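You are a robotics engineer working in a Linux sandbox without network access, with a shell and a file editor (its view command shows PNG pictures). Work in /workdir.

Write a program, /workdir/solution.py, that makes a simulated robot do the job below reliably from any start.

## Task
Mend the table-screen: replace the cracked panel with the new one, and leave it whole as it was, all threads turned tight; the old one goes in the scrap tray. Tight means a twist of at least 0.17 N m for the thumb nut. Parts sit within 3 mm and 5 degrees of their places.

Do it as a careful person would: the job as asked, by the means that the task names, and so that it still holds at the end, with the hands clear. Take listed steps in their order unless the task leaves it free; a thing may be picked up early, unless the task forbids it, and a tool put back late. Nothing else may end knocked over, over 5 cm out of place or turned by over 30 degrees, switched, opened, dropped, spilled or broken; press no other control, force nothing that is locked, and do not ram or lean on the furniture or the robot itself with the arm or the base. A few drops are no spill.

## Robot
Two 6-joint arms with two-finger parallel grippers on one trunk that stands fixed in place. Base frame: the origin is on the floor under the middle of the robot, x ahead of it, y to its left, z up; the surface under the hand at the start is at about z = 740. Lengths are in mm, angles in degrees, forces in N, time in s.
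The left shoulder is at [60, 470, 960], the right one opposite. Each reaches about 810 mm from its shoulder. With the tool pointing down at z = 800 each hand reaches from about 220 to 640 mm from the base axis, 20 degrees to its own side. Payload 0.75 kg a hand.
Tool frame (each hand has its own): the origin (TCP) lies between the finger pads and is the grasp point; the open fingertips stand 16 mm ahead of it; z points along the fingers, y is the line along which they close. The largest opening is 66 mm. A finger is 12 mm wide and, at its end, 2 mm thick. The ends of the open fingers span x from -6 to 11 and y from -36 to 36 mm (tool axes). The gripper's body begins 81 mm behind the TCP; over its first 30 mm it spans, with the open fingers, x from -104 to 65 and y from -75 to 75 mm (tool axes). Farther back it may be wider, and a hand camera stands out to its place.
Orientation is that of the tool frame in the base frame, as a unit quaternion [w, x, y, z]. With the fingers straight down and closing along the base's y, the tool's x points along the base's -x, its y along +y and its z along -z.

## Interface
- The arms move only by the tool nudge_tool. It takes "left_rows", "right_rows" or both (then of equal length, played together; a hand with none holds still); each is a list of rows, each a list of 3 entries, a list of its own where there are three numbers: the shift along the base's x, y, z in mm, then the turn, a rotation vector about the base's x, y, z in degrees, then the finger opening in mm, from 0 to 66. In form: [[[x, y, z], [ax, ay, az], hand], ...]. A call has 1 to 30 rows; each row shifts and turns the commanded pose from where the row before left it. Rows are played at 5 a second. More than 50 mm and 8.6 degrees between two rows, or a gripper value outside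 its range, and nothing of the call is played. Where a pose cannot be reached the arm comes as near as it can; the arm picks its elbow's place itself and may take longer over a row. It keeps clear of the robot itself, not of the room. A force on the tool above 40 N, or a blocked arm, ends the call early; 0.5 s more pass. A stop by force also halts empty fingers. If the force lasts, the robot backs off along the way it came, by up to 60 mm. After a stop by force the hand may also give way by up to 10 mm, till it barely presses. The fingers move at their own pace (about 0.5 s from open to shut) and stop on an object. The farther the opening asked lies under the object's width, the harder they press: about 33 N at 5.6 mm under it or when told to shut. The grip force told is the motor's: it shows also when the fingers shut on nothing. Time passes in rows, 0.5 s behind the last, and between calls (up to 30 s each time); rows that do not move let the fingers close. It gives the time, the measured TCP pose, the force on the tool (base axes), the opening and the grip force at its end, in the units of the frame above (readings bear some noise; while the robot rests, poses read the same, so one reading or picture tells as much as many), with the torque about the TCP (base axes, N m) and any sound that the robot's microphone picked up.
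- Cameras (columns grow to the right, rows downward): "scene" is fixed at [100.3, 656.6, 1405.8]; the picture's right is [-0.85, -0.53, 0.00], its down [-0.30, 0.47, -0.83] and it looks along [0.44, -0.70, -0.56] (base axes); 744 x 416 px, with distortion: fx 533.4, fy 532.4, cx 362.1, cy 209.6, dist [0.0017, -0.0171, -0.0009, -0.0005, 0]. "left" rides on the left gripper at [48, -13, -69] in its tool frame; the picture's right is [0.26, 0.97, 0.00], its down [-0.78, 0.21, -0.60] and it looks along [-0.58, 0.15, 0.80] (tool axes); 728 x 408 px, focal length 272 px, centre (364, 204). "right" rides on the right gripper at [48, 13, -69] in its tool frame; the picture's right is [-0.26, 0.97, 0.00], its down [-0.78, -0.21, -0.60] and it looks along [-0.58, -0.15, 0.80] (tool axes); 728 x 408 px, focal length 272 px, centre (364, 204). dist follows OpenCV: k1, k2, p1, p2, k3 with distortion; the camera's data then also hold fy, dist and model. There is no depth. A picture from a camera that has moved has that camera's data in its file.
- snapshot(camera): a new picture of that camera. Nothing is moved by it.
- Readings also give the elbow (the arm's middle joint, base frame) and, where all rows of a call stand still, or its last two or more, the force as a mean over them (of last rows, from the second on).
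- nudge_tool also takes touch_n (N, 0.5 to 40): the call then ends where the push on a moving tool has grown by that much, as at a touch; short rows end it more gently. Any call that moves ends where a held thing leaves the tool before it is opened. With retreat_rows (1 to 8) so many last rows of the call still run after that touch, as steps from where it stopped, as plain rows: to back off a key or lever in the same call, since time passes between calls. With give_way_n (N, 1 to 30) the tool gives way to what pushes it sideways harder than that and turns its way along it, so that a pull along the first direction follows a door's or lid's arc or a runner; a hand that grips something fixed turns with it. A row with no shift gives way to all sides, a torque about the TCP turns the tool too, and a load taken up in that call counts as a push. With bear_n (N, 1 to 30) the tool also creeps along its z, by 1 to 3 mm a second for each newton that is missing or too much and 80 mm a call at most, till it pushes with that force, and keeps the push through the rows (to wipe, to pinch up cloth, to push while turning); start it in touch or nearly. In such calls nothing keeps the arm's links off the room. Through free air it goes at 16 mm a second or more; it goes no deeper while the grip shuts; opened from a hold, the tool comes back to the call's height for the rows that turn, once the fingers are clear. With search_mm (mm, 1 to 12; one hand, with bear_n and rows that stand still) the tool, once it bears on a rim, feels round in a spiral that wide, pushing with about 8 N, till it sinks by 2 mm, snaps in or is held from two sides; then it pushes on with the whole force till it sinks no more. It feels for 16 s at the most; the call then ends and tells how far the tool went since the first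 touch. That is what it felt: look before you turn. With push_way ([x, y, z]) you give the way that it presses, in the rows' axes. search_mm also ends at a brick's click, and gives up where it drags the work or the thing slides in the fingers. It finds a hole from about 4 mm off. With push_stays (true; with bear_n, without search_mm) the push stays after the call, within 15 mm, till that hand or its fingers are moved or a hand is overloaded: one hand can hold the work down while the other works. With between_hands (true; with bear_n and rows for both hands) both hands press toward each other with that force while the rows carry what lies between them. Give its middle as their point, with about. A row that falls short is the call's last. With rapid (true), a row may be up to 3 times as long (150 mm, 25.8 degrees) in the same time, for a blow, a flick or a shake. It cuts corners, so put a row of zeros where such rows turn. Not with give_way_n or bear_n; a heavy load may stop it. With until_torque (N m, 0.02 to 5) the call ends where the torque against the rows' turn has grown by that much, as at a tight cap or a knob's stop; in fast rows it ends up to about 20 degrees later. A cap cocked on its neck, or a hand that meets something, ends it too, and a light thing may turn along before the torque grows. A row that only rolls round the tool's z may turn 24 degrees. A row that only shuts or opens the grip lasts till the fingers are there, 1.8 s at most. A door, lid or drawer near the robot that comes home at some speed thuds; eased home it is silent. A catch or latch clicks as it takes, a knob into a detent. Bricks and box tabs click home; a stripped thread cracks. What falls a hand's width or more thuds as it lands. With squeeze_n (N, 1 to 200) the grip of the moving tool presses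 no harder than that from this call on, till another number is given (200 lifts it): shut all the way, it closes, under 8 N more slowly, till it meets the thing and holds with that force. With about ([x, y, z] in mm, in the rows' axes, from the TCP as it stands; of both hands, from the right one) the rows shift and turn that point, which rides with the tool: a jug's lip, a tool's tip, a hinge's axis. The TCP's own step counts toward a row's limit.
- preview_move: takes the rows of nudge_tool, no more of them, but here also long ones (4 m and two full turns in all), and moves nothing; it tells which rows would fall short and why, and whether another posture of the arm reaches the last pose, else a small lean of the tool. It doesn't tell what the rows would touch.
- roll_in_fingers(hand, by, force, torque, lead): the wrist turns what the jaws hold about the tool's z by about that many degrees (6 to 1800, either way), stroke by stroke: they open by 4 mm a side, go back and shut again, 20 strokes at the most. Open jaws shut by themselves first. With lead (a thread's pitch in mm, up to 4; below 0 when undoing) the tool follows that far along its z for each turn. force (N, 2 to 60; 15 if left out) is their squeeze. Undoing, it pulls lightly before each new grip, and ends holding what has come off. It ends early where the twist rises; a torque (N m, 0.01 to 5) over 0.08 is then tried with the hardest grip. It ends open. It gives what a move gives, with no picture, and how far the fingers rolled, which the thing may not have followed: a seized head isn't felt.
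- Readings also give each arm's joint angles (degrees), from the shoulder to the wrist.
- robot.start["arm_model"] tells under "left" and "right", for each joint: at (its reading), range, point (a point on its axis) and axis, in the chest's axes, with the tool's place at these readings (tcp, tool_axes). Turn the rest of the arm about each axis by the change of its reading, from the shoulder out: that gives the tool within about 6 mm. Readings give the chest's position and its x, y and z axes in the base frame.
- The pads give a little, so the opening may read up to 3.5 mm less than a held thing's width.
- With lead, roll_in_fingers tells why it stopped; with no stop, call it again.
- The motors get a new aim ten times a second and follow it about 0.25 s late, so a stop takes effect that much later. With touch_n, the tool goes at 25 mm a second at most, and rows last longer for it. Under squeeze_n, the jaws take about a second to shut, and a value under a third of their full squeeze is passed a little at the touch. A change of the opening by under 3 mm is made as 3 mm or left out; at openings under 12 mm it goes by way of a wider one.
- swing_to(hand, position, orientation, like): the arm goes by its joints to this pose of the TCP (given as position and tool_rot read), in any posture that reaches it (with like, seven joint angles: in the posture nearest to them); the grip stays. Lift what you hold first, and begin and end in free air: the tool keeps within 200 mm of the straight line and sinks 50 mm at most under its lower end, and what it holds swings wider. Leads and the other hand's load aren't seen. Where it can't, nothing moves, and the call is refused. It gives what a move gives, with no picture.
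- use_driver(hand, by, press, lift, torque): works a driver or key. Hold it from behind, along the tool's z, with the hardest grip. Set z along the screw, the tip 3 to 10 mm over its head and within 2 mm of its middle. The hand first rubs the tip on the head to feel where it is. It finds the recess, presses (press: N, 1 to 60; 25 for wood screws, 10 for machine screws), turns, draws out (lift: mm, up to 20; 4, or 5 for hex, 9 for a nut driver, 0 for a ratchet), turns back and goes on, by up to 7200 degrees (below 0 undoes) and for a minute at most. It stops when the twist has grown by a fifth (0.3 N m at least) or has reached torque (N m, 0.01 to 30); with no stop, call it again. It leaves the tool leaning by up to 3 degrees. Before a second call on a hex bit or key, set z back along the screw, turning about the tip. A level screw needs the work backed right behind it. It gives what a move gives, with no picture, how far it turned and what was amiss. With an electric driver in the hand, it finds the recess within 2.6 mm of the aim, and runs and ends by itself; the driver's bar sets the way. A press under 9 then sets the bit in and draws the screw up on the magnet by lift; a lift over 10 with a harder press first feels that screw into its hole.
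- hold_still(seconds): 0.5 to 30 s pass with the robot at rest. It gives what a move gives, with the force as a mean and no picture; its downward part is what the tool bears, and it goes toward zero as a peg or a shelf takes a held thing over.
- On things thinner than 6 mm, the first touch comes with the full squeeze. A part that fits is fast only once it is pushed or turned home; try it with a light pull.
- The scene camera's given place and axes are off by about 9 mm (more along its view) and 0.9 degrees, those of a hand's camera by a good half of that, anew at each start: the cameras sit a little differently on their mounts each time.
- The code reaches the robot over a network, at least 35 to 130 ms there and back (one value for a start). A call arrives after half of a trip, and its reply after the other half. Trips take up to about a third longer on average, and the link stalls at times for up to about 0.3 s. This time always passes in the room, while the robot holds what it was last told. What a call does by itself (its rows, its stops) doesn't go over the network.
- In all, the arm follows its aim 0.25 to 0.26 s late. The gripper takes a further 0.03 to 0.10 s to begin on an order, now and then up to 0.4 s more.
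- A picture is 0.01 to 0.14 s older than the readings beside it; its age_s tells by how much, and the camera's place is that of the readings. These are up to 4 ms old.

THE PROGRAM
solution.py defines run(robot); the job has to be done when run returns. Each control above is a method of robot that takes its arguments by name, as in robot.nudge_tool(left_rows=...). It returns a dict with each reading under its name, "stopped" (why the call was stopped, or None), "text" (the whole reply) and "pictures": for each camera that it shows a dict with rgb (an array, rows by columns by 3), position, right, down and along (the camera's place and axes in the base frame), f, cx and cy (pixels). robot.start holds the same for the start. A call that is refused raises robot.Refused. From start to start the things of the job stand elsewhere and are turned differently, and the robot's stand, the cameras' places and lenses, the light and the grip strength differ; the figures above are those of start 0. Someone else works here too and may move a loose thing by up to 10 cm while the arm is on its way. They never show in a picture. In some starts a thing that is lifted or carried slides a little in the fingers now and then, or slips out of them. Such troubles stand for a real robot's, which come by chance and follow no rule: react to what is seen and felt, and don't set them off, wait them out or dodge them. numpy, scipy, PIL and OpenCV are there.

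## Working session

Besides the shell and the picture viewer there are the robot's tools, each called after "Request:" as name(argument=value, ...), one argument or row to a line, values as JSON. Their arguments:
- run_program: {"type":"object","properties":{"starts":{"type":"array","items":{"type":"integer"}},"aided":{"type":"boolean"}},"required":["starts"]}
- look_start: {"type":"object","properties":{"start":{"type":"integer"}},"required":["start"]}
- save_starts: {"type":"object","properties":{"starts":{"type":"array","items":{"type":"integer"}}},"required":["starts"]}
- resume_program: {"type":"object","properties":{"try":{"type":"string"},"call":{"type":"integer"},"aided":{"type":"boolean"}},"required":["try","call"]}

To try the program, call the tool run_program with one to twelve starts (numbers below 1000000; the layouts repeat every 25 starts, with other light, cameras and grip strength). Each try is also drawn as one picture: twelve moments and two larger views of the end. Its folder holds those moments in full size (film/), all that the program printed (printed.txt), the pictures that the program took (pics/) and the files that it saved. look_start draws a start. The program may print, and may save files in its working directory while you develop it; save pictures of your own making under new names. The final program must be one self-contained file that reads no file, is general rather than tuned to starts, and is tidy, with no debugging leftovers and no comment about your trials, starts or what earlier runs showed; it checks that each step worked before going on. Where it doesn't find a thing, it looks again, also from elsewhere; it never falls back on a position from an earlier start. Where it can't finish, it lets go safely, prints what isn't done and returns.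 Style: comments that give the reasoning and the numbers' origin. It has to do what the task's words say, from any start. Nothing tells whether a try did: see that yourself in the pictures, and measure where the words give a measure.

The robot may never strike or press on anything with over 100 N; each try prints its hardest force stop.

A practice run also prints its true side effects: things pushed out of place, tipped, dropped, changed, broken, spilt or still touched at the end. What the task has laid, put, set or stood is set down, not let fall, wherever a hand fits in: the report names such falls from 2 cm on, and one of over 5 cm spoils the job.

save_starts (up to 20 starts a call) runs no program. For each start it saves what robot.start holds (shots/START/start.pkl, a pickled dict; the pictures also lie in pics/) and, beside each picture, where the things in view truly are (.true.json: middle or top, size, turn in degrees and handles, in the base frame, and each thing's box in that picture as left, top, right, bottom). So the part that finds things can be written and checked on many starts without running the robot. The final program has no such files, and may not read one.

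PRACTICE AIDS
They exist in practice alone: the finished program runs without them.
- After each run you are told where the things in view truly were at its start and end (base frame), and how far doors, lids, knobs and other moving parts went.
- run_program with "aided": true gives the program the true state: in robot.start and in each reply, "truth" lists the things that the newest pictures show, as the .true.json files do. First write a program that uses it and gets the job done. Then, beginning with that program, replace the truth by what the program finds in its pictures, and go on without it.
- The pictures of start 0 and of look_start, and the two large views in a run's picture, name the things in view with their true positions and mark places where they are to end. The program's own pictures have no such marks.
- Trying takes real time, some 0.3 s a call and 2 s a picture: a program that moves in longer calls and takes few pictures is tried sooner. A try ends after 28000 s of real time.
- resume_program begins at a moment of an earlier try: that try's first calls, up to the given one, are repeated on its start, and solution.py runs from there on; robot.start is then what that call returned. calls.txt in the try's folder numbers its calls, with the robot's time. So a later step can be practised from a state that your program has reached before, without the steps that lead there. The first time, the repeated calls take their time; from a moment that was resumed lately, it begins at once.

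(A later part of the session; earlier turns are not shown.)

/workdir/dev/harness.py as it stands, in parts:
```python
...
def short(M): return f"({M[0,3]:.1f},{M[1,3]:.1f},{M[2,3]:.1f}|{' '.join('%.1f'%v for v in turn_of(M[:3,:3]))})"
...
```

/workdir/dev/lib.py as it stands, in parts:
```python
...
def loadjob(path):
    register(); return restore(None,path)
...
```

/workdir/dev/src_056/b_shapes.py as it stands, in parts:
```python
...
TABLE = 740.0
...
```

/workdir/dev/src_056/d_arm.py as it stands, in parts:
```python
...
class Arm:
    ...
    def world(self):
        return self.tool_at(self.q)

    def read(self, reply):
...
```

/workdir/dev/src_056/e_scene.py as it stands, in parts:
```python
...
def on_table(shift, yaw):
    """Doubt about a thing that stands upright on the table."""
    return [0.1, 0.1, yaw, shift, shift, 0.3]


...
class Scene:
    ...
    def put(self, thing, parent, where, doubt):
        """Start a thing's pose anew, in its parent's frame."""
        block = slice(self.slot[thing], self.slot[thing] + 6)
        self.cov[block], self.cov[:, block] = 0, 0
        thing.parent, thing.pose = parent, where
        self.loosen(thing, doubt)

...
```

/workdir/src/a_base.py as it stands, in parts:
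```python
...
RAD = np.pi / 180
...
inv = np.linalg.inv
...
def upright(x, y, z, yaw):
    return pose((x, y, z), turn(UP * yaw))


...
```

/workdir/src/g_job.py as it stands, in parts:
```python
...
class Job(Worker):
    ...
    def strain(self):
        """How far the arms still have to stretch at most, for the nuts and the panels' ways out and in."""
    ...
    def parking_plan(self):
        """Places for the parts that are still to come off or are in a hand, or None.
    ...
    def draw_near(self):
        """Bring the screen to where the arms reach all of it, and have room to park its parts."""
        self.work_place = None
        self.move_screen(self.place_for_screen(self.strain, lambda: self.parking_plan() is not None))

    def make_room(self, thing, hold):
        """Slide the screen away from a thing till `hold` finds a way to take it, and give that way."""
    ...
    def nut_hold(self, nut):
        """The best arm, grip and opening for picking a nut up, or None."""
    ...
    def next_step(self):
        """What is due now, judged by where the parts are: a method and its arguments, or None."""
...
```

```bash
cd /workdir && cat /tmp/t3.py; cat dev/lib.py; ls runs/057_start407 | head -80; cat dev/stop.txt dev/drops.txt dev/resume.txt
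```

```text
exec(open('/workdir/dev/lib.py').read())
import time
log=print
job=loadjob('runs/057_start402/ck_270.pkl'); st,rail=job.stand,job.rail
job.move_screen=lambda where:(print('  slide to',short(where)),setattr(st,'pose',where))
def case(sx,sy,rx,ry,k,yaw=0):
    st.pose=upright(sx,sy,TABLE,0); job.work_place=None
    job.scene.put(rail,None,upright(rx,ry,TABLE,yaw)@RAIL_LIES[k],on_table(1,1)); rail.fallen=True
    t=time.process_time()
    try:
        h=job.spare_hold() or job.make_room(rail,job.spare_hold); arm,grip,roll,w=h
        print((sx,sy,rx,ry,k),arm.name,w,short(rail.world()@roll@grip),'park',short(job.parking(arm,rail,grip,[])),'strain %.0f'%job.strain(),'%.1fs'%(time.process_time()-t))
    except Trouble as e: print((sx,sy,rx,ry,k),'TROUBLE',e,'%.1fs'%(time.process_time()-t))
print([ (t.name,short(t.world())) for t in job.scene.things if t.parent is None])
for c in [(410,48,343,73,2),(410,48,343,73,1),(405,55,348,60,2),(405,55,348,60,1),(405,55,348,60,0),(405,55,345,100,3),(405,55,345,100,4),(405,55,345,100,5)]: case(*c)
import sys,glob,pickle,types
exec(''.join(open(f).read() for f in sorted(glob.glob('/workdir/src/*.py')))+open('/workdir/dev/harness.py').read(),globals())
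class Fake:
    def __init__(s,n): s.start=pickle.load(open(f'/workdir/shots/{n}/start.pkl','rb')); s.Refused=Exception
def loadfit(path):
    class U(pickle.Unpickler):
        def find_class(s,m,n): return globals()[n] if n in globals() and not m.startswith(('numpy','scipy','builtins')) else super().find_class(m,n)
    sc,ai,ti,png=U(open(path,'rb')).load(); arm=sc.arms[ai]; DEV['rec']=sc.robot
    if not hasattr(arm.camera,'table'): arm.camera.table=ref_of(int(path.split('start')[1].split('/')[0]),arm.name)
    [setattr(t,'shape',holder_shape()) for t in sc.things if t.name=='holder']
    return sc,arm,Shot(arm.camera,cv2.imdecode(png,1),arm.width),[sc.things[k] for k in ti]

@lru_cache
def ref_of(n,name): return Arm(Fake(n),name).camera.table
def loadjob(path):
    register(); return restore(None,path)
import json,os
@lru_cache
def table_of(d,name):
    n=int(d.split('start')[1]); ks=(0,3,5) if name=='left' else (0,10,12)
    if not os.path.exists(f'{d}/pics/{ks[2]:03d}_{name}.png') or not os.path.exists(f'{d}/pics/{ks[1]:03d}_{name}.png'): d=pickle.load(open('/tmp/best.pkl','rb'))[n]
    shots=[]
    for k in ks:
        j=json.load(open(f'{d}/pics/{k:03d}_{name}.json')); rgb=cv2.imread(f'{d}/pics/{k:03d}_{name}.png')[...,::-1]
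        shots.append((rgb,pose(j['position'],Rotation.from_matrix(np.c_[j['right'],j['down'],j['along']]).as_matrix())))
    cam=Camera(dict(j,rgb=rgb),shots[-1][1]); cam.learn_table(shots); return cam.table
def loadfit2(path):
    sc,arm,shot,things=loadfit(path); arm.camera.table=table_of(os.path.dirname(os.path.abspath(path)),arm.name)
    return sc,arm,Shot(arm.camera,np.uint8(shot.rgb),arm.width),things
L0014_01l.jpg
L0014_01l.pkl
L0016_02l.jpg
L0016_02l.pkl
L0018_03l.jpg
L0018_03l.pkl
L0020_04l.jpg
L0020_04l.pkl
L0023_05r.jpg
L0023_05r.pkl
L0025_06r.jpg
L0025_06r.pkl
L0028_07l.jpg
L0028_07l.pkl
L0031_08r.jpg
L0031_08r.pkl
L0035_09r.jpg
L0035_09r.pkl
L0040_10r.jpg
L0040_10r.pkl
L0042_11r.jpg
L0042_11r.pkl
L0047_12r.jpg
L0047_12r.pkl
L0050_13l.jpg
L0050_13l.pkl
L0053_14l.jpg
L0053_14l.pkl
L0058_15l.jpg
L0058_15l.pkl
L0062_16l.jpg
L0062_16l.pkl
L0067_17l.jpg
L0067_17l.pkl
L0072_18l.jpg
L0072_18l.pkl
L0078_19l.jpg
L0078_19l.pkl
L0083_20l.jpg
L0083_20l.pkl
L0088_21l.jpg
L0088_21l.pkl
L0094_22l.jpg
L0094_22l.pkl
L0101_23l.jpg
L0101_23l.pkl
L0112_24l.jpg
L0112_24l.pkl
L0114_25l.jpg
L0114_25l.pkl
L0117_26l.jpg
L0117_26l.pkl
L0121_27l.jpg
L0121_27l.pkl
L0125_28l.jpg
L0125_28l.pkl
L0130_29l.jpg
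L0130_29l.pkl
L0138_30l.jpg
L0138_30l.pkl
L0143_31l.jpg
L0143_31l.pkl
L0151_32l.jpg
L0151_32l.pkl
L0157_33l.jpg
L0157_33l.pkl
L0163_34l.jpg
L0163_34l.pkl
L0168_35l.jpg
L0168_35l.pkl
L0179_36l.jpg
L0179_36l.pkl
L0181_37l.jpg
L0181_37l.pkl
L0184_38l.jpg
L0184_38l.pkl
L0188_39l.jpg
L0188_39l.pkl
L0200_40l.jpg
L0200_40l.pkl
start_nut
/workdir/runs/054_start170/ck_157t.pkl
```

```bash
cd /workdir && ls runs/057_start407 | grep ck_; ls runs/057_start402 | grep ck_; grep -n "STEP\|step\|Trouble\|TROUBLE" runs/057_start407/log.txt | tail -30; cat > /tmp/t4.py <<'E'
exec(open('/workdir/dev/lib.py').read())
import time
log=print
job=loadjob('runs/057_start407/ck_327.pkl'); st=job.stand
print([ (t.name,getattr(t.parent,'name',None),short(t.world())) for t in job.scene.things])
print('strain',job.strain(), job.next_step())
E
OMP_NUM_THREADS=1 python3 /tmp/t4.py
```

```text
ck_0.pkl
ck_101.pkl
ck_112.pkl
ck_12.pkl
ck_168.pkl
ck_179.pkl
ck_188.pkl
ck_200.pkl
ck_214.pkl
ck_232.pkl
ck_242.pkl
ck_273.pkl
ck_28.pkl
ck_288.pkl
ck_297.pkl
ck_327.pkl
ck_340.pkl
ck_351.pkl
ck_47.pkl
ck_0.pkl
ck_102.pkl
ck_113.pkl
ck_12.pkl
ck_176.pkl
ck_186.pkl
ck_199.pkl
ck_210.pkl
ck_221.pkl
ck_235.pkl
ck_244.pkl
ck_270.pkl
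ck_28.pkl
ck_282.pkl
ck_312.pkl
ck_44.pkl
2:[0 0s] STEP calibrate
4:[12 13s] STEP survey
13:[28 92s] STEP draw_near
22:[47 145s] STEP unscrew left thumb nut
43:[101 269s] STEP park left
48:[112 299s] STEP unscrew right thumb nut
69:[168 417s] STEP park left
74:[179 447s] STEP lift_rail
79:[188 469s] STEP park left
84:[200 494s] STEP pull_old
89:[214 532s] STEP lay_in_tray right
99:[232 591s] STEP fetch new panel
103:[242 620s] STEP set_in left
121:[273 702s] STEP draw_near
128:[288 739s] STEP fetch rail
132:[297 766s] STEP set_in left
150:[327 830s] STEP fetch_nut left thumb nut
156:[340 868s] STEP park left
161:[351 894s] STEP fetch_nut left thumb nut
[('screen', None, '(374.9,99.1,739.2|0.3 0.3 0.4)'), ('rail', 'screen', '(375.9,98.3,878.7|0.1 0.2 0.5)'), ('left thumb nut', None, '(280.9,169.3,740.0|0.0 -0.0 -90.1)'), ('right thumb nut', None, '(271.3,17.5,740.1|-0.0 -0.0 -89.9)'), ('cracked panel', 'scrap tray', '(368.7,-65.3,746.9|72.6 -67.0 72.5)'), ('new panel', 'screen', '(375.4,98.6,759.9|0.2 -0.0 0.4)'), ('holder', None, '(383.5,270.3,747.8|0.0 0.0 85.5)'), ('scrap tray', None, '(373.0,-137.5,739.5|-0.1 0.2 3.8)'), ('leaflet', None, '(445.7,96.3,740.0|-0.0 0.0 -0.8)')]
strain 586.3043904119847 (<bound method Job.fetch_nut of <solmod.Job object at 0x7fe1853cef90>>, <solmod.Thing object at 0x7fe185245bd0>)
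```

```bash
cd /workdir && sed -n 121,175p runs/057_start407/log.txt | cut -c1-220; cat > /tmp/t4.py <<'E'
exec(open('/workdir/dev/lib.py').read())
import time
log=print
job=loadjob('runs/057_start407/ck_327.pkl'); st=job.stand
job.move_screen=lambda where:(print('  slide to',short(where)),setattr(st,'pose',where))
nut=job.nuts[0]
for sx,sy,nx,ny in [(364,96,275,167),(364,96,290,150),(364,96,300,100),(375,99,281,169),(375,99,320,60)]:
    st.pose=upright(sx,sy,TABLE,0); job.work_place=None
    job.scene.put(nut,None,upright(nx,ny,TABLE,0),on_table(1,1)); nut.fallen=False
    t=time.process_time()
    try:
        h=job.nut_hold(nut); print((sx,sy,nx,ny),'direct',h is not None)
        arm,grip,op=h or job.make_room(nut,lambda:job.nut_hold(nut))
        print('  ',arm.name,op,short(nut.world()@grip),'off %.0f'%np.degrees(np.arccos(-grip[2,2])),'strain %.0f'%job.strain(),'%.1fs'%(time.process_time()-t))
        job.scene.put(nut,arm,inv(grip),[1]*6); nut.fallen=grip[2,2]>-0.999
        s=job.next_step(); print('   next',s[0].__name__)
        if s[0].__name__=='park':
            p=job.parking_plan(); print('   park',None if p is None else short(p[nut]))
            if p is not None:
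                w=p[nut]; job.scene.put(nut,None,upright(*w[:2,3],TABLE,0),on_table(1,1)); nut.fallen=w[2,2]<np.cos(15*RAD)
                s=job.next_step(); print('   next',s[0].__name__, nut.fallen)
                if s[0].__name__=='draw_near':
                    job.draw_near()
                h=job.nut_hold(nut); print('   hold',h and (h[0].name,h[2],'off %.0f'%np.degrees(np.arccos(-h[1][2,2]))))
    except Trouble as e: print('  TROUBLE',e,'%.1fs'%(time.process_time()-t))
E
OMP_NUM_THREADS=1 python3 /tmp/t4.py
```

```text
[273 702s] STEP draw_near
[276 715s]   fit r 0.98 screen:0.98/84 new:0.97/60 s2.1 screen(375.3,96.9,739.7|0.4 0.2 4.5)
[279 726s]   fit r 0.89 screen:0.92/20 new:0.00/1 s1.6 screen(375.1,99.3,739.5|0.5 0.3 4.5)
[283 733s]   fit r 1.00 screen:1.00/15 new:0.18/1 s2.5 screen(-18.6,-0.9,133.8|97.8 96.6 46.2)
[283 733s] slid (375.4,99.4,740.8|0.2 0.3 0.4) to (375.7,101.3,740.0|-0.0 0.0 -0.8)
[288 739s]   fit r 0.82 screen:0.82/19 s1.0 screen(376.3,101.4,740.0|-0.0 0.0 0.1)
[288 739s] CHECKPOINT 288
[288 739s] STEP fetch rail
[291 750s]   fit l 1.00 rail:1.00/67 s0.4 rail(369.6,380.7,740.0|-0.0 0.0 -90.3)
[294 757s]   fit l 1.00 rail:1.00/81 s0.9 rail(370.1,380.1,739.8|-0.0 0.0 -90.4)
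[297 766s] CHECKPOINT 297
[297 766s] STEP set_in left
[302 784s]   fit r 0.97 rail:0.98/60 screen:0.97/87 new:0.93/53 s1.8 rail(1.8,0.1,17.3|126.3 -127.8 0.5) screen(375.2,99.6,740.0|0.1 -0.0 0.2)
[305 797s]   fit r 0.95 rail:0.94/28 screen:0.96/50 new:0.96/20 s1.9 rail(2.4,-0.4,17.2|126.4 -127.9 0.3) screen(375.9,98.9,740.0|0.1 -0.0 0.3)
[308 802s]   fit r 0.94 rail:0.98/20 screen:0.95/67 new:0.84/18 s3.4 rail(2.1,0.1,18.0|-126.8 127.6 -0.5) screen(375.8,98.8,739.7|0.2 -0.0 0.4)
[308 802s] seen [ 0.37  0.17 -0.4  -1.26  0.42 34.9 ] [34.38 35.41]
[311 806s]   fit r 0.96 rail:0.97/37 screen:0.95/66 new:0.94/13 s2.3 rail(2.7,0.5,18.3|-126.6 127.4 0.2) screen(375.5,98.6,739.5|0.2 -0.0 0.4)
[311 806s] seen [-0.08 -0.59  0.06 -0.75 -0.17 28.47] [28.59 28.35]
[316 813s]   fit r 0.93 rail:1.00/35 screen:0.87/59 new:1.00/12 s1.3 rail(2.2,0.4,18.6|-126.7 127.7 -0.2) screen(375.2,98.7,739.4|0.2 0.1 0.4)
[316 813s] seen [ 0.04  0.36  0.1   0.45  0.39 17.99] [17.94 18.04]
[319 818s]   fit r 0.95 rail:0.99/36 screen:0.92/59 new:1.00/12 s0.7 rail(2.0,0.4,18.8|-126.6 127.7 -0.3) screen(375.1,98.5,739.3|0.3 0.1 0.4)
[319 818s] seen [-0.15  0.04  0.14  0.99  0.01 16.87] [17.08 16.66]
[321 821s]   fit r 0.96 rail:0.99/34 screen:0.93/54 new:1.00/12 s0.9 rail(1.8,0.4,19.1|-126.5 127.7 -0.3) screen(375.0,98.8,739.3|0.3 0.2 0.4)
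[321 821s] seen [ 0.11 -0.18  0.14  0.31  1.24 12.49] [12.34 12.65]
[323 824s]   fit r 0.94 rail:0.98/30 screen:0.90/43 new:1.00/12 s0.5 rail(1.8,0.3,19.1|-126.5 127.9 -0.1) screen(374.9,98.9,739.3|0.3 0.2 0.4)
[323 824s] seen [-0.13 -0.13  0.1   0.37  0.2  -0.52] [-0.33 -0.7 ]
[327 830s]   fit r 0.95 screen:0.91/48 rail:0.99/41 new:1.00/12 s1.1 screen(374.9,99.1,739.2|0.3 0.3 0.4)
[327 830s] free [-0.18 -0.04  0.09  0.28 -0.07 -0.49]
[327 830s] CHECKPOINT 327
[327 830s] STEP fetch_nut left thumb nut
[330 843s]   fit l 1.00 nutL:1.00/22 s0.3 nutL(281.2,168.9,740.1|0.0 0.0 -90.2)
[330 843s] grip left 44 (281.2,160.1,758.0|-110.4 -110.4 -29.6) off 29.998756592084142
[333 856s]   fit l 0.85 nutL:0.85/34 s0.4 nutL(280.9,169.1,740.1|0.0 0.0 -90.1)
[335 859s]   fit l 1.00 nutL:1.00/33 s0.9 nutL(280.6,168.6,740.3|0.1 -0.0 -90.1)
[340 868s] CHECKPOINT 340
[340 868s] STEP park left
[340 868s] park at (270.0,180.0,740.0|-0.0 0.0 90.0)
[347 890s] touch at (271.2,178.0,739.7|-0.6 0.2 90.0)
[351 894s]   fit l 0.88 nutL:0.88/34 s0.8 nutL(271.7,177.4,739.9|-0.0 0.0 90.1)
[351 894s] CHECKPOINT 351
[351 894s] STEP fetch_nut left thumb nut
[353 903s]   fit l 1.00 nutL:1.00/22 s0.5 nutL(273.1,177.2,740.0|-0.0 0.0 90.0)
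[353 903s] grip left 44 (273.1,177.2,759.0|127.3 -127.3 0.0) off 0.0
[356 911s]   fit l 0.93 nutL:0.93/36 s0.6 nutL(272.7,177.2,740.1|-0.0 -0.0 90.0)
[358 914s]   fit l 0.95 nutL:0.95/37 s0.4 nutL(272.7,177.0,740.0|-0.0 0.0 90.3)
[361 921s] EST screen(375.0,99.0,739.1|0.3 0.3 0.4) nutR(271.4,17.4,740.1|-0.0 -0.0 -90.0) tray(373.1,-137.6,739.5|-0.1 0.2 3.8)
(364, 96, 275, 167) direct False
  slide to (375.7,96.3,740.0|-0.0 0.0 -0.8)
   left 44 (275.0,167.0,759.0|127.3 -127.3 -0.0) off 0 strain 586 3.4s
   next start_nut
(364, 96, 290, 150) direct False
  slide to (395.7,96.3,740.0|-0.0 0.0 -0.8)
   left 44 (290.0,150.0,759.0|127.3 -127.3 -0.0) off 0 strain 597 11.5s
   next start_nut
(364, 96, 300, 100) direct False
  slide to (385.7,96.3,740.0|-0.0 0.0 -0.8)
   left 44 (294.6,100.0,760.5|179.3 -0.0 15.7) off 10 strain 591 13.5s
   next park
   park (360.0,350.0,740.0|-0.0 -0.0 -135.0)
   next fetch_nut False
   hold ('left', 44, 'off 0')
(375, 99, 281, 169) direct True
   left 44 (281.0,169.0,759.0|127.3 -127.3 -0.0) off 0 strain 584 0.3s
   next start_nut
(375, 99, 320, 60) direct False
  slide to (405.7,101.3,740.0|-0.0 0.0 -0.8)
   left 44 (314.6,60.0,760.5|179.3 -0.0 15.7) off 10 strain 598 21.7s
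   next park
   park (270.0,240.0,740.0|-0.0 -0.0 -135.0)
   next draw_near False
  slide to (395.7,116.3,740.0|-0.0 0.0 -0.8)
   hold ('left', 44, 'off 0')
```

```bash
cd /workdir && cat dev/build.sh; cat dev/e7.py; grep -n "STEP\|rouble" runs/057_start402/log.txt | tail; cat dev/harness.py | head -150
```

```text
#!/bin/bash
# dev build: library + harness + experiment
cd /workdir; cat src/*.py dev/harness.py $1 > solution.py; python3 -m py_compile solution.py
def report(job):
    log('EST',*[f"{AB.get(t.name,t.name)}{short(t.world())}" for t in job.scene.things if t.placed() and t.parent is None and t.name not in('leaflet','holder')])
STOP=open('/workdir/dev/stop.txt').read().split()
DROPS=eval(open('/workdir/dev/drops.txt').read() or '{}')
class Stop(BaseException): pass
def begin_step(job,step):
    DEV['steps']=DEV.get('steps',0)+1; DEV['job']=job
    if step[0].__name__ in STOP and DEV['steps']>1: raise Stop
    checkpoint(job,f"{DEV['rec'].n}"); log('STEP',step[0].__name__,*[getattr(a,'name','') for a in step[1:]])
def note_trouble(job,e):
    import traceback
    if not isinstance(e,Trouble): log(traceback.format_exc())
    log('TROUBLE',e); DEV['troubles']=DEV.get('troubles',0)+1; job.shaken=True; checkpoint(job,f"{DEV['rec'].n}t")
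    if DEV['troubles']>(6 if DROPS else 2) and not os.path.exists('/workdir/dev/nolimit'): raise Stop
_travel=Worker.travel
def travel_dropping(self,arm,goal):
    thing=self.held(arm)
    if thing is not None:
        count=self.__dict__.setdefault('carries',{}); key=AB.get(thing.name,thing.name)+('+' if self.new.parent is self.stand else '-'); count[key]=count.get(key,0)+1
        if key in DROPS and count[key]==1:
            path=self.route(arm,goal) or self.route(arm,goal,8)
            part=DROPS[key] if DROPS[key] is not None else np.random.default_rng().uniform(*((0.1,0.5) if '+' in key else (0.3,0.9)))
            arm.follow(path[:max(1,int(part*len(path)))]); log('TEST DROP',key,part,short(thing.world()))
            w=arm.width; arm.grip(min(66,w+12)); arm.grip(0); raise Trouble('test drop')
    _travel(self,arm,goal)
Worker.travel=travel_dropping
def exp(robot):
    global Job
    if robot.start.get('time',0)>0:
        job=restore(robot,open('/workdir/dev/resume.txt').read().strip())
        real=Job
        def once(r):
            global Job
            Job=real; return job
        Job=once
    else:
        DEV['rec']=Rec(robot)
        if 'by_new' in DROPS:
            c=truth('new panel'); key=DROPS['by_new'].get(tuple(int(v) for v in c[0][0][:2])) if c else None
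            DROPS.clear(); DROPS.update({k:None for k in (key or '').split()}); log('DROPS',DROPS)
    try: real_run(DEV['rec'])
    except Stop: print('stopped')
    report(DEV['job'])
67:[176 427s] STEP park right
72:[186 450s] STEP lift_rail
77:[199 483s] STEP park left
82:[210 508s] STEP pull_old
87:[221 545s] STEP lay_in_tray right
94:[235 583s] STEP fetch new panel
98:[244 610s] STEP set_in left
116:[270 679s] STEP fetch rail
120:[282 718s] STEP set_in right
140:[312 776s] STEP fetch_nut left thumb nut
# ---- development harness ----
import pickle, time, os, sys
np.set_printoptions(precision=2,suppress=True,linewidth=220)
class Rec:
    def __init__(s,robot,n=0): s.r=robot; s.start=robot.start; s.Refused=robot.Refused; s.n=n; s.time=robot.start.get('time',0); s.truth=robot.start.get('truth')
    def __getattr__(s,name):
        if name.startswith('_') or name=='r': raise AttributeError(name)
        def call(**k):
            s.n+=1; r=getattr(s.r,name)(**k); s.time=r.get('time',s.time); s.last=r
            if r.get('truth'): s.truth=r['truth']
            CALLS.append((s.n,name,{a:b for a,b in k.items()},{a:b for a,b in r.items() if a not in('pictures','text','truth')},[l for l in r['text'].split('\n') if not l.startswith(('left','right','time:','chest'))]))
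            return r
        return call
    def __getstate__(s): return dict(n=s.n,time=s.time)
    def __setstate__(s,d): s.__dict__.update(d)
AB={'left thumb nut':'nutL','right thumb nut':'nutR','cracked panel':'old','new panel':'new','scrap tray':'tray'}
CALLS=[]; LAGS=[]; DEV={}
def log(*a):
    with open('log.txt','a') as f: print(f"[{DEV['rec'].n} {DEV['rec'].time:.0f}s]",*a,file=f)
def short(M): return f"({M[0,3]:.1f},{M[1,3]:.1f},{M[2,3]:.1f}|{' '.join('%.1f'%v for v in turn_of(M[:3,:3]))})"
def truth(name):
    t=DEV['rec'].truth or []; t=t if isinstance(t,list) else t['things']
    return [(x['centre'],x.get('yaw'),x.get('tilt')) for x in t if x['name']==name and 'centre' in x]
def overlay(scene,arm,shot,things,text=''):
    im=np.uint8(shot.rgb).copy(); o,own=scene.outline(arm,shot,things)
    if len(own):
        way,found=shot.find_edges(o,2)
        for p,w,f in zip(o.pixels,way,found): cv2.circle(im,tuple(np.int32(p*16)),14,(0,0,255) if f and abs(w)<1.2 else (255,0,0),-1,cv2.LINE_AA,4)
    cv2.putText(im,text,(4,400),0,.42,(255,255,0),1,cv2.LINE_AA); return im
_fit=Scene.fit
def fit_logged(self,arm,shot,things,*a,**k):
    n=DEV['rec'].n; DEV['k']=DEV.get('k',0)+1; tag=f"{n:04d}_{DEV['k']%100:02d}{arm.name[0]}"
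    if DEV.get('dump',True):
        for a_ in self.arms: a_.first_shot=None
        keep=self.__dict__.pop('shot',None)
        pickle.dump((self,self.arms.index(arm),[self.things.index(t) for t in things],cv2.imencode('.png',np.uint8(shot.rgb))[1]),open(f'L{tag}.pkl','wb'))
        self.shot=keep
    t=time.process_time(); sh=_fit(self,arm,shot,things,*a,**k)
    txt=('%.2f ' if sh else 'FAIL %.2f ')%self.share+' '.join(f"{AB.get(t.name,t.name)}:{v:.2f}/{self.seen[t]:.0f}" for t,v in self.shares.items() if self.seen[t]>0)
    if DEV.get('verbose',True): log('  fit',arm.name[0],txt,f's{self.surprise:.1f}',*[f'{AB.get(t.name,t.name)}{short(t.pose)}' for t in things if not isinstance(t.parent,Thing)])
    cv2.imwrite(f'L{tag}.jpg',overlay(self,arm,shot,things,tag+' '+txt)[...,::-1],[1,88]); return sh
Scene.fit=fit_logged
_follow=Arm.follow
def follow_logged(self,path,*a,**k):
    _follow(self,path,*a,**k)
    if DEV.get('moves'): log('  move',self.name[0],len(path),'miss',between(self.tool_at(path[-1]),self.world()))
Arm.follow=follow_logged
def finish(): pickle.dump((CALLS,LAGS),open('calls.pkl','wb'))
def checkpoint(obj,name):
    sc=getattr(obj,'scene',obj); keep=sc.__dict__.pop('shot',None)
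    pickle.dump(obj,open(f'ck_{name}.pkl','wb')); sc.shot=keep; log('CHECKPOINT',name)
def restore(robot,path):
    class U(pickle.Unpickler):
        def find_class(s,m,n): return globals()[n] if n in globals() and not m.startswith(('numpy','scipy','builtins')) else super().find_class(m,n)
    obj=U(open(path,'rb')).load(); rec=getattr(obj,'scene',obj).robot
    if robot is not None: rec.r=robot; rec.start=robot.start; rec.Refused=robot.Refused; rec.truth=robot.start.get('truth')
    if hasattr(obj,'nuts') and not hasattr(obj.stand,'fallen'):
        for t in obj.scene.things: t.fallen=False; t.shelves=[obj.stand,obj.holder] if t in obj.nuts else []
    obj.__dict__.setdefault('put_off',set()); obj.__dict__.setdefault('work_place',None)
    for t in obj.scene.things: t.lies=NUT_LIES if t in obj.nuts else RAIL_LIES if t is obj.rail else ()
    for a in getattr(obj,'arms',[]): a.__dict__.setdefault('missed',[])
    if hasattr(obj,'leaflet'): obj.leaflet.shape=leaflet_shape()
    DEV['rec']=rec; return obj
def register():
    import types
    m=sys.modules['solmod']=types.ModuleType('solmod')
    for n,c in list(globals().items()):
        if isinstance(c,type) and c.__module__==__name__: c.__module__='solmod'; setattr(m,n,c)
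real_run=run
def run(robot):
    register()
    try: exp(robot)
    except Exception as e:
        import traceback; log(traceback.format_exc()); print('CRASH',repr(e)[:150])
    finally: finish()

def report(job,*names):
    log('EST',*[f"{t.name}{short(t.world())}" for t in job.scene.things if t.placed() and t.name in names])
```

```bash
cd /workdir && echo "{'rail+':0.95}" > dev/drops.txt && echo start_nut > dev/stop.txt && echo /workdir/runs/057_start402/ck_282.pkl > dev/resume.txt && dev/build.sh dev/e7.py
```

```text
(no output)
```

Request:
resume_program(
  try="057_start402",
  call=282,
)

```text
start 402: the program ran to its end; ended at 964 s after 97 calls; force stops 0; side effects: screen stand was pushed out of place; picture: runs/058_start402/film.png
truly, at the start (base frame, mm): new panel middle [341.0, 305.0, 807.0], turned 34.0 degrees; crest rail middle [440.0, 95.0, 894.0], turned -90.0 degrees; thumb nut middle [440.0, 183.0, 899.0], turned -90.0 degrees; thumb nut middle [440.0, 7.0, 899.0], turned -90.0 degrees; cracked panel middle [440.0, 95.0, 819.0], turned -90.0 degrees; scrap tray top [432.0, -148.0, 744.0], turned -89.0 degrees; slotted holder middle [341.0, 305.0, 755.0], turned 34.0 degrees; table screen stand middle [440.0, 95.0, 822.0], turned -90.0 degrees; scrap tray middle [432.0, -148.0, 755.0], turned -89.0 degrees; table screen leaflet middle [637.0, 219.0, 873.0], turned -84.0 degrees
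truly, at the end (base frame, mm): new panel middle [407.0, 50.0, 819.0], turned -89.0 degrees; crest rail middle [368.0, 48.0, 774.0], turned -89.0 degrees; thumb nut middle [292.0, 138.0, 747.0], turned 108.0 degrees; thumb nut middle [301.0, -11.0, 747.0], turned 23.0 degrees; cracked panel middle [432.0, -126.0, 747.0], turned 1.0 degrees; scrap tray top [432.0, -148.0, 744.0], turned -89.0 degrees; slotted holder middle [341.0, 305.0, 755.0], turned 34.0 degrees; red t-shirt middle [383.0, 600.0, 770.0], its own corners (two of the hem, then the upper outer ends) [[306.0, 621.0, 742.0], [372.0, 571.0, 745.0], [371.0, 514.0, 741.0], [328.0, 689.0, 741.0]], the middle of its top edge [482.0, 575.0, 749.0], 18% lying open; table screen stand middle [407.0, 51.0, 822.0], turned -89.0 degrees
Trouble: test drop
Trouble: the rail is nowhere to be seen
Trouble: it found no way there; nothing moved
Trouble: the right arm fell short
Trouble: it found no way there; nothing moved
Trouble: the right arm fell short
Trouble: the right arm fell short
stopped
```

```bash
cd /workdir; cut -c1-230 runs/058_start402/log.txt; ls runs/058_start402 runs/058_start402/film
```

```text
[282 718s] CHECKPOINT 282
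[282 718s] STEP set_in right
[283 723s] TEST DROP rail+ 0.95 (365.8,49.0,918.1|0.3 0.1 1.5)
[285 725s] TROUBLE test drop
[285 725s] CHECKPOINT 285t
[285 725s] CHECKPOINT 285
[285 725s] STEP recover
[292 738s]   fit l 0.97 screen:0.96/70 new:0.97/54 s1.6 screen(403.8,52.4,739.2|0.2 0.1 1.7)
[313 800s]   fit r FAIL 0.42 rail:0.42/38 s0.6 rail(378.0,-272.0,739.9|0.0 0.0 126.0)
[313 800s]   fit r FAIL 0.35 rail:0.35/35 s0.5 rail(386.5,-283.7,751.8|-94.8 48.3 94.8)
[313 800s]   fit r FAIL 0.53 rail:0.53/32 s0.8 rail(369.5,-260.3,751.8|94.8 -48.3 94.8)
[313 800s]   fit r FAIL 0.57 rail:0.57/33 s0.5 rail(385.1,-281.8,755.6|-115.0 58.6 77.6)
[313 800s]   fit r FAIL 0.59 rail:0.59/31 s0.9 rail(370.9,-262.2,755.6|115.0 -58.6 77.6)
[313 800s]   fit r FAIL 0.34 rail:0.34/40 s0.7 rail(378.0,-272.0,768.8|-160.4 81.7 0.0)
[315 813s]   fit r FAIL 0.56 rail:0.56/47 s1.4 rail(258.0,-412.0,739.9|0.0 0.0 0.0)
[315 813s]   fit r 0.67 rail:0.67/42 s1.5 rail(248.3,-451.2,751.8|1.6 90.0 -1.6)
[323 840s] TROUBLE the rail is nowhere to be seen
[323 840s] CHECKPOINT 323t
[323 840s] CHECKPOINT 323
[323 840s] STEP recover
[330 853s]   fit l 0.95 screen:0.96/71 new:0.93/52 s0.8 screen(404.0,52.6,739.4|0.2 0.1 1.6)
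[330 853s] CHECKPOINT 330
[330 853s] STEP fetch rail
[333 862s]   fit r FAIL 0.00 rail:0.00/82 s0.0 rail(248.3,-451.2,751.8|1.6 90.0 -1.6)
[335 866s] Traceback (most recent call last):
  File "solution.py", line 2532, in run
    step[0](*step[1:])
    ~~~~~~~^^^^^^^^^^^
  File "solution.py", line 2140, in fetch
    self.locate(self.by_nearness(thing.world()[:3, 3])[0], thing)
    ~~~~~~~~~~~^^^^^^^^^^^^^^^^^^^^^^^^^^^^^^^^^^^^^^^^^^^^^^^^^^
  File "solution.py", line 1481, in locate
    self.search(root)
    ~~~~~~~~~~~^^^^^^
  File "solution.py", line 1691, in search
    arm = super().search(thing)
  File "solution.py", line 1441, in search
    arm = next((arm for arm in arms if self.make_way(arm)
                and self.face(arm, target, heading, thing=None if near is None else thing)), None)
  File "solution.py", line 1442, in <genexpr>
    and self.face(arm, target, heading, thing=None if near is None else thing)), None)
        ~~~~~~~~~^^^^^^^^^^^^^^^^^^^^^^^^^^^^^^^^^^^^^^^^^^^^^^^^^^^^^^^^^^^^^
  File "solution.py", line 1399, in face
    arm.follow(path)
    ~~~~~~~~~~^^^^^^
  File "solution.py", line 2587, in follow_logged
    _follow(self,path,*a,**k)
    ~~~~~~~^^^^^^^^^^^^^^^^^^
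  File "solution.py", line 746, in follow
    self.swing(self.at_ease())
    ~~~~~~~~~~^^^^^^^^^^^^^^^^
  File "solution.py", line 723, in swing
    self.read(self.robot.swing_to(hand=self.name, position=told[:3, 3].tolist(),
              ~~~~~~~~~~~~~~~~~~~^^^^^^^^^^^^^^^^^^^^^^^^^^^^^^^^^^^^^^^^^^^^^^^
                                  orientation=quaternion.tolist(), like=np.insert(q, 2, 0).tolist()))
                                  ^^^^^^^^^^^^^^^^^^^^^^^^^^^^^^^^^^^^^^^^^^^^^^^^^^^^^^^^^^^^^^^^^^
  File "solution.py", line 2551, in call
    s.n+=1; r=getattr(s.r,name)(**k); s.time=r.get('time',s.time); s.last=r
              ~~~~~~~~~~~~~~~~~^^^^^
           ~~~~~~~~~~~~^^
Refused: it found no way there; nothing moved

[335 866s] TROUBLE it found no way there; nothing moved
[335 866s] CHECKPOINT 335t
[335 866s] CHECKPOINT 335
[335 866s] STEP recover
[342 877s]   fit l 0.98 screen:0.98/70 new:0.98/53 s0.4 screen(403.9,52.3,739.5|0.1 0.1 1.6)
[342 877s] CHECKPOINT 342
[342 877s] STEP fetch rail
[345 889s] TROUBLE the right arm fell short
[345 889s] CHECKPOINT 345t
[345 889s] CHECKPOINT 345
[345 889s] STEP recover
[352 900s]   fit l 0.94 screen:0.96/69 new:0.92/53 s0.6 screen(404.0,52.6,739.5|0.1 0.1 1.7)
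[352 900s] CHECKPOINT 352
[352 900s] STEP fetch rail
[355 910s]   fit r FAIL 0.00 rail:0.00/82 s0.0 rail(248.3,-451.2,751.8|1.6 90.0 -1.6)
[357 915s] Traceback (most recent call last):
  File "solution.py", line 2532, in run
    step[0](*step[1:])
    ~~~~~~~^^^^^^^^^^^
  File "solution.py", line 2140, in fetch
    self.locate(self.by_nearness(thing.world()[:3, 3])[0], thing)
    ~~~~~~~~~~~^^^^^^^^^^^^^^^^^^^^^^^^^^^^^^^^^^^^^^^^^^^^^^^^^^
  File "solution.py", line 1481, in locate
    self.search(root)
    ~~~~~~~~~~~^^^^^^
  File "solution.py", line 1691, in search
    arm = super().search(thing)
  File "solution.py", line 1441, in search
    arm = next((arm for arm in arms if self.make_way(arm)
                and self.face(arm, target, heading, thing=None if near is None else thing)), None)
  File "solution.py", line 1442, in <genexpr>
    and self.face(arm, target, heading, thing=None if near is None else thing)), None)
        ~~~~~~~~~^^^^^^^^^^^^^^^^^^^^^^^^^^^^^^^^^^^^^^^^^^^^^^^^^^^^^^^^^^^^^
  File "solution.py", line 1399, in face
    arm.follow(path)
    ~~~~~~~~~~^^^^^^
  File "solution.py", line 2587, in follow_logged
    _follow(self,path,*a,**k)
    ~~~~~~~^^^^^^^^^^^^^^^^^^
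  File "solution.py", line 746, in follow
    self.swing(self.at_ease())
    ~~~~~~~~~~^^^^^^^^^^^^^^^^
  File "solution.py", line 723, in swing
    self.read(self.robot.swing_to(hand=self.name, position=told[:3, 3].tolist(),
              ~~~~~~~~~~~~~~~~~~~^^^^^^^^^^^^^^^^^^^^^^^^^^^^^^^^^^^^^^^^^^^^^^^
                                  orientation=quaternion.tolist(), like=np.insert(q, 2, 0).tolist()))
                                  ^^^^^^^^^^^^^^^^^^^^^^^^^^^^^^^^^^^^^^^^^^^^^^^^^^^^^^^^^^^^^^^^^^
  File "solution.py", line 2551, in call
    s.n+=1; r=getattr(s.r,name)(**k); s.time=r.get('time',s.time); s.last=r
              ~~~~~~~~~~~~~~~~~^^^^^
           ~~~~~~~~~~~~^^
Refused: it found no way there; nothing moved

[357 915s] TROUBLE it found no way there; nothing moved
[357 915s] CHECKPOINT 357t
[357 915s] CHECKPOINT 357
[357 915s] STEP recover
[364 926s]   fit l 0.97 screen:0.96/71 new:0.98/53 s0.2 screen(403.7,52.3,739.6|0.1 0.1 1.6)
[364 926s] CHECKPOINT 364
[364 926s] STEP fetch rail
[367 936s] TROUBLE the right arm fell short
[367 936s] CHECKPOINT 367t
[367 936s] CHECKPOINT 367
[367 936s] STEP recover
[374 947s]   fit l 0.94 screen:0.96/70 new:0.92/53 s0.3 screen(404.0,52.2,739.6|0.1 0.1 1.5)
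[374 947s] CHECKPOINT 374
[374 947s] STEP fetch rail
[377 958s]   fit r FAIL 0.06 rail:0.06/84 s1.5 rail(248.3,-451.2,751.8|1.6 90.0 -1.6)
[379 964s] TROUBLE the right arm fell short
[379 964s] CHECKPOINT 379t
[379 964s] EST screen(404.0,52.2,739.6|0.1 0.1 1.5) rail(248.3,-451.2,751.8|1.6 90.0 -1.6) nutL(290.4,138.8,740.0|0.0 -0.0 179.7) nutR(299.1,-9.3,740.0|0.0 -0.0 -179.9) tray(430.5,-146.5,739.7|-0.0 0.1 0.9)
runs/058_start402:
L0292_01l.jpg
L0292_01l.pkl
L0313_02r.jpg
L0313_02r.pkl
L0313_03r.jpg
L0313_03r.pkl
L0313_04r.jpg
L0313_04r.pkl
L0313_05r.jpg
L0313_05r.pkl
L0313_06r.jpg
L0313_06r.pkl
L0313_07r.jpg
L0313_07r.pkl
L0315_08r.jpg
L0315_08r.pkl
L0315_09r.jpg
L0315_09r.pkl
L0330_10l.jpg
L0330_10l.pkl
L0333_11r.jpg
L0333_11r.pkl
L0342_12l.jpg
L0342_12l.pkl
L0352_13l.jpg
L0352_13l.pkl
L0355_14r.jpg
L0355_14r.pkl
L0364_15l.jpg
L0364_15l.pkl
L0374_16l.jpg
L0374_16l.pkl
L0377_17r.jpg
L0377_17r.pkl
calls.pkl
calls.txt
ck_282.pkl
ck_285.pkl
ck_285t.pkl
ck_323.pkl
ck_323t.pkl
ck_330.pkl
ck_335.pkl
ck_335t.pkl
ck_342.pkl
ck_345.pkl
ck_345t.pkl
ck_352.pkl
ck_357.pkl
ck_357t.pkl
ck_364.pkl
ck_367.pkl
ck_367t.pkl
ck_374.pkl
ck_379t.pkl
film
film.png
log.txt
pics
printed.txt
solution.py

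runs/058_start402/film:
00_0s.png
01_42s.png
02_86s.png
03_129s.png
04_182s.png
05_230s.png
06_309s.png
07_385s.png
08_492s.png
09_624s.png
10_820s.png
11_964s.png
```

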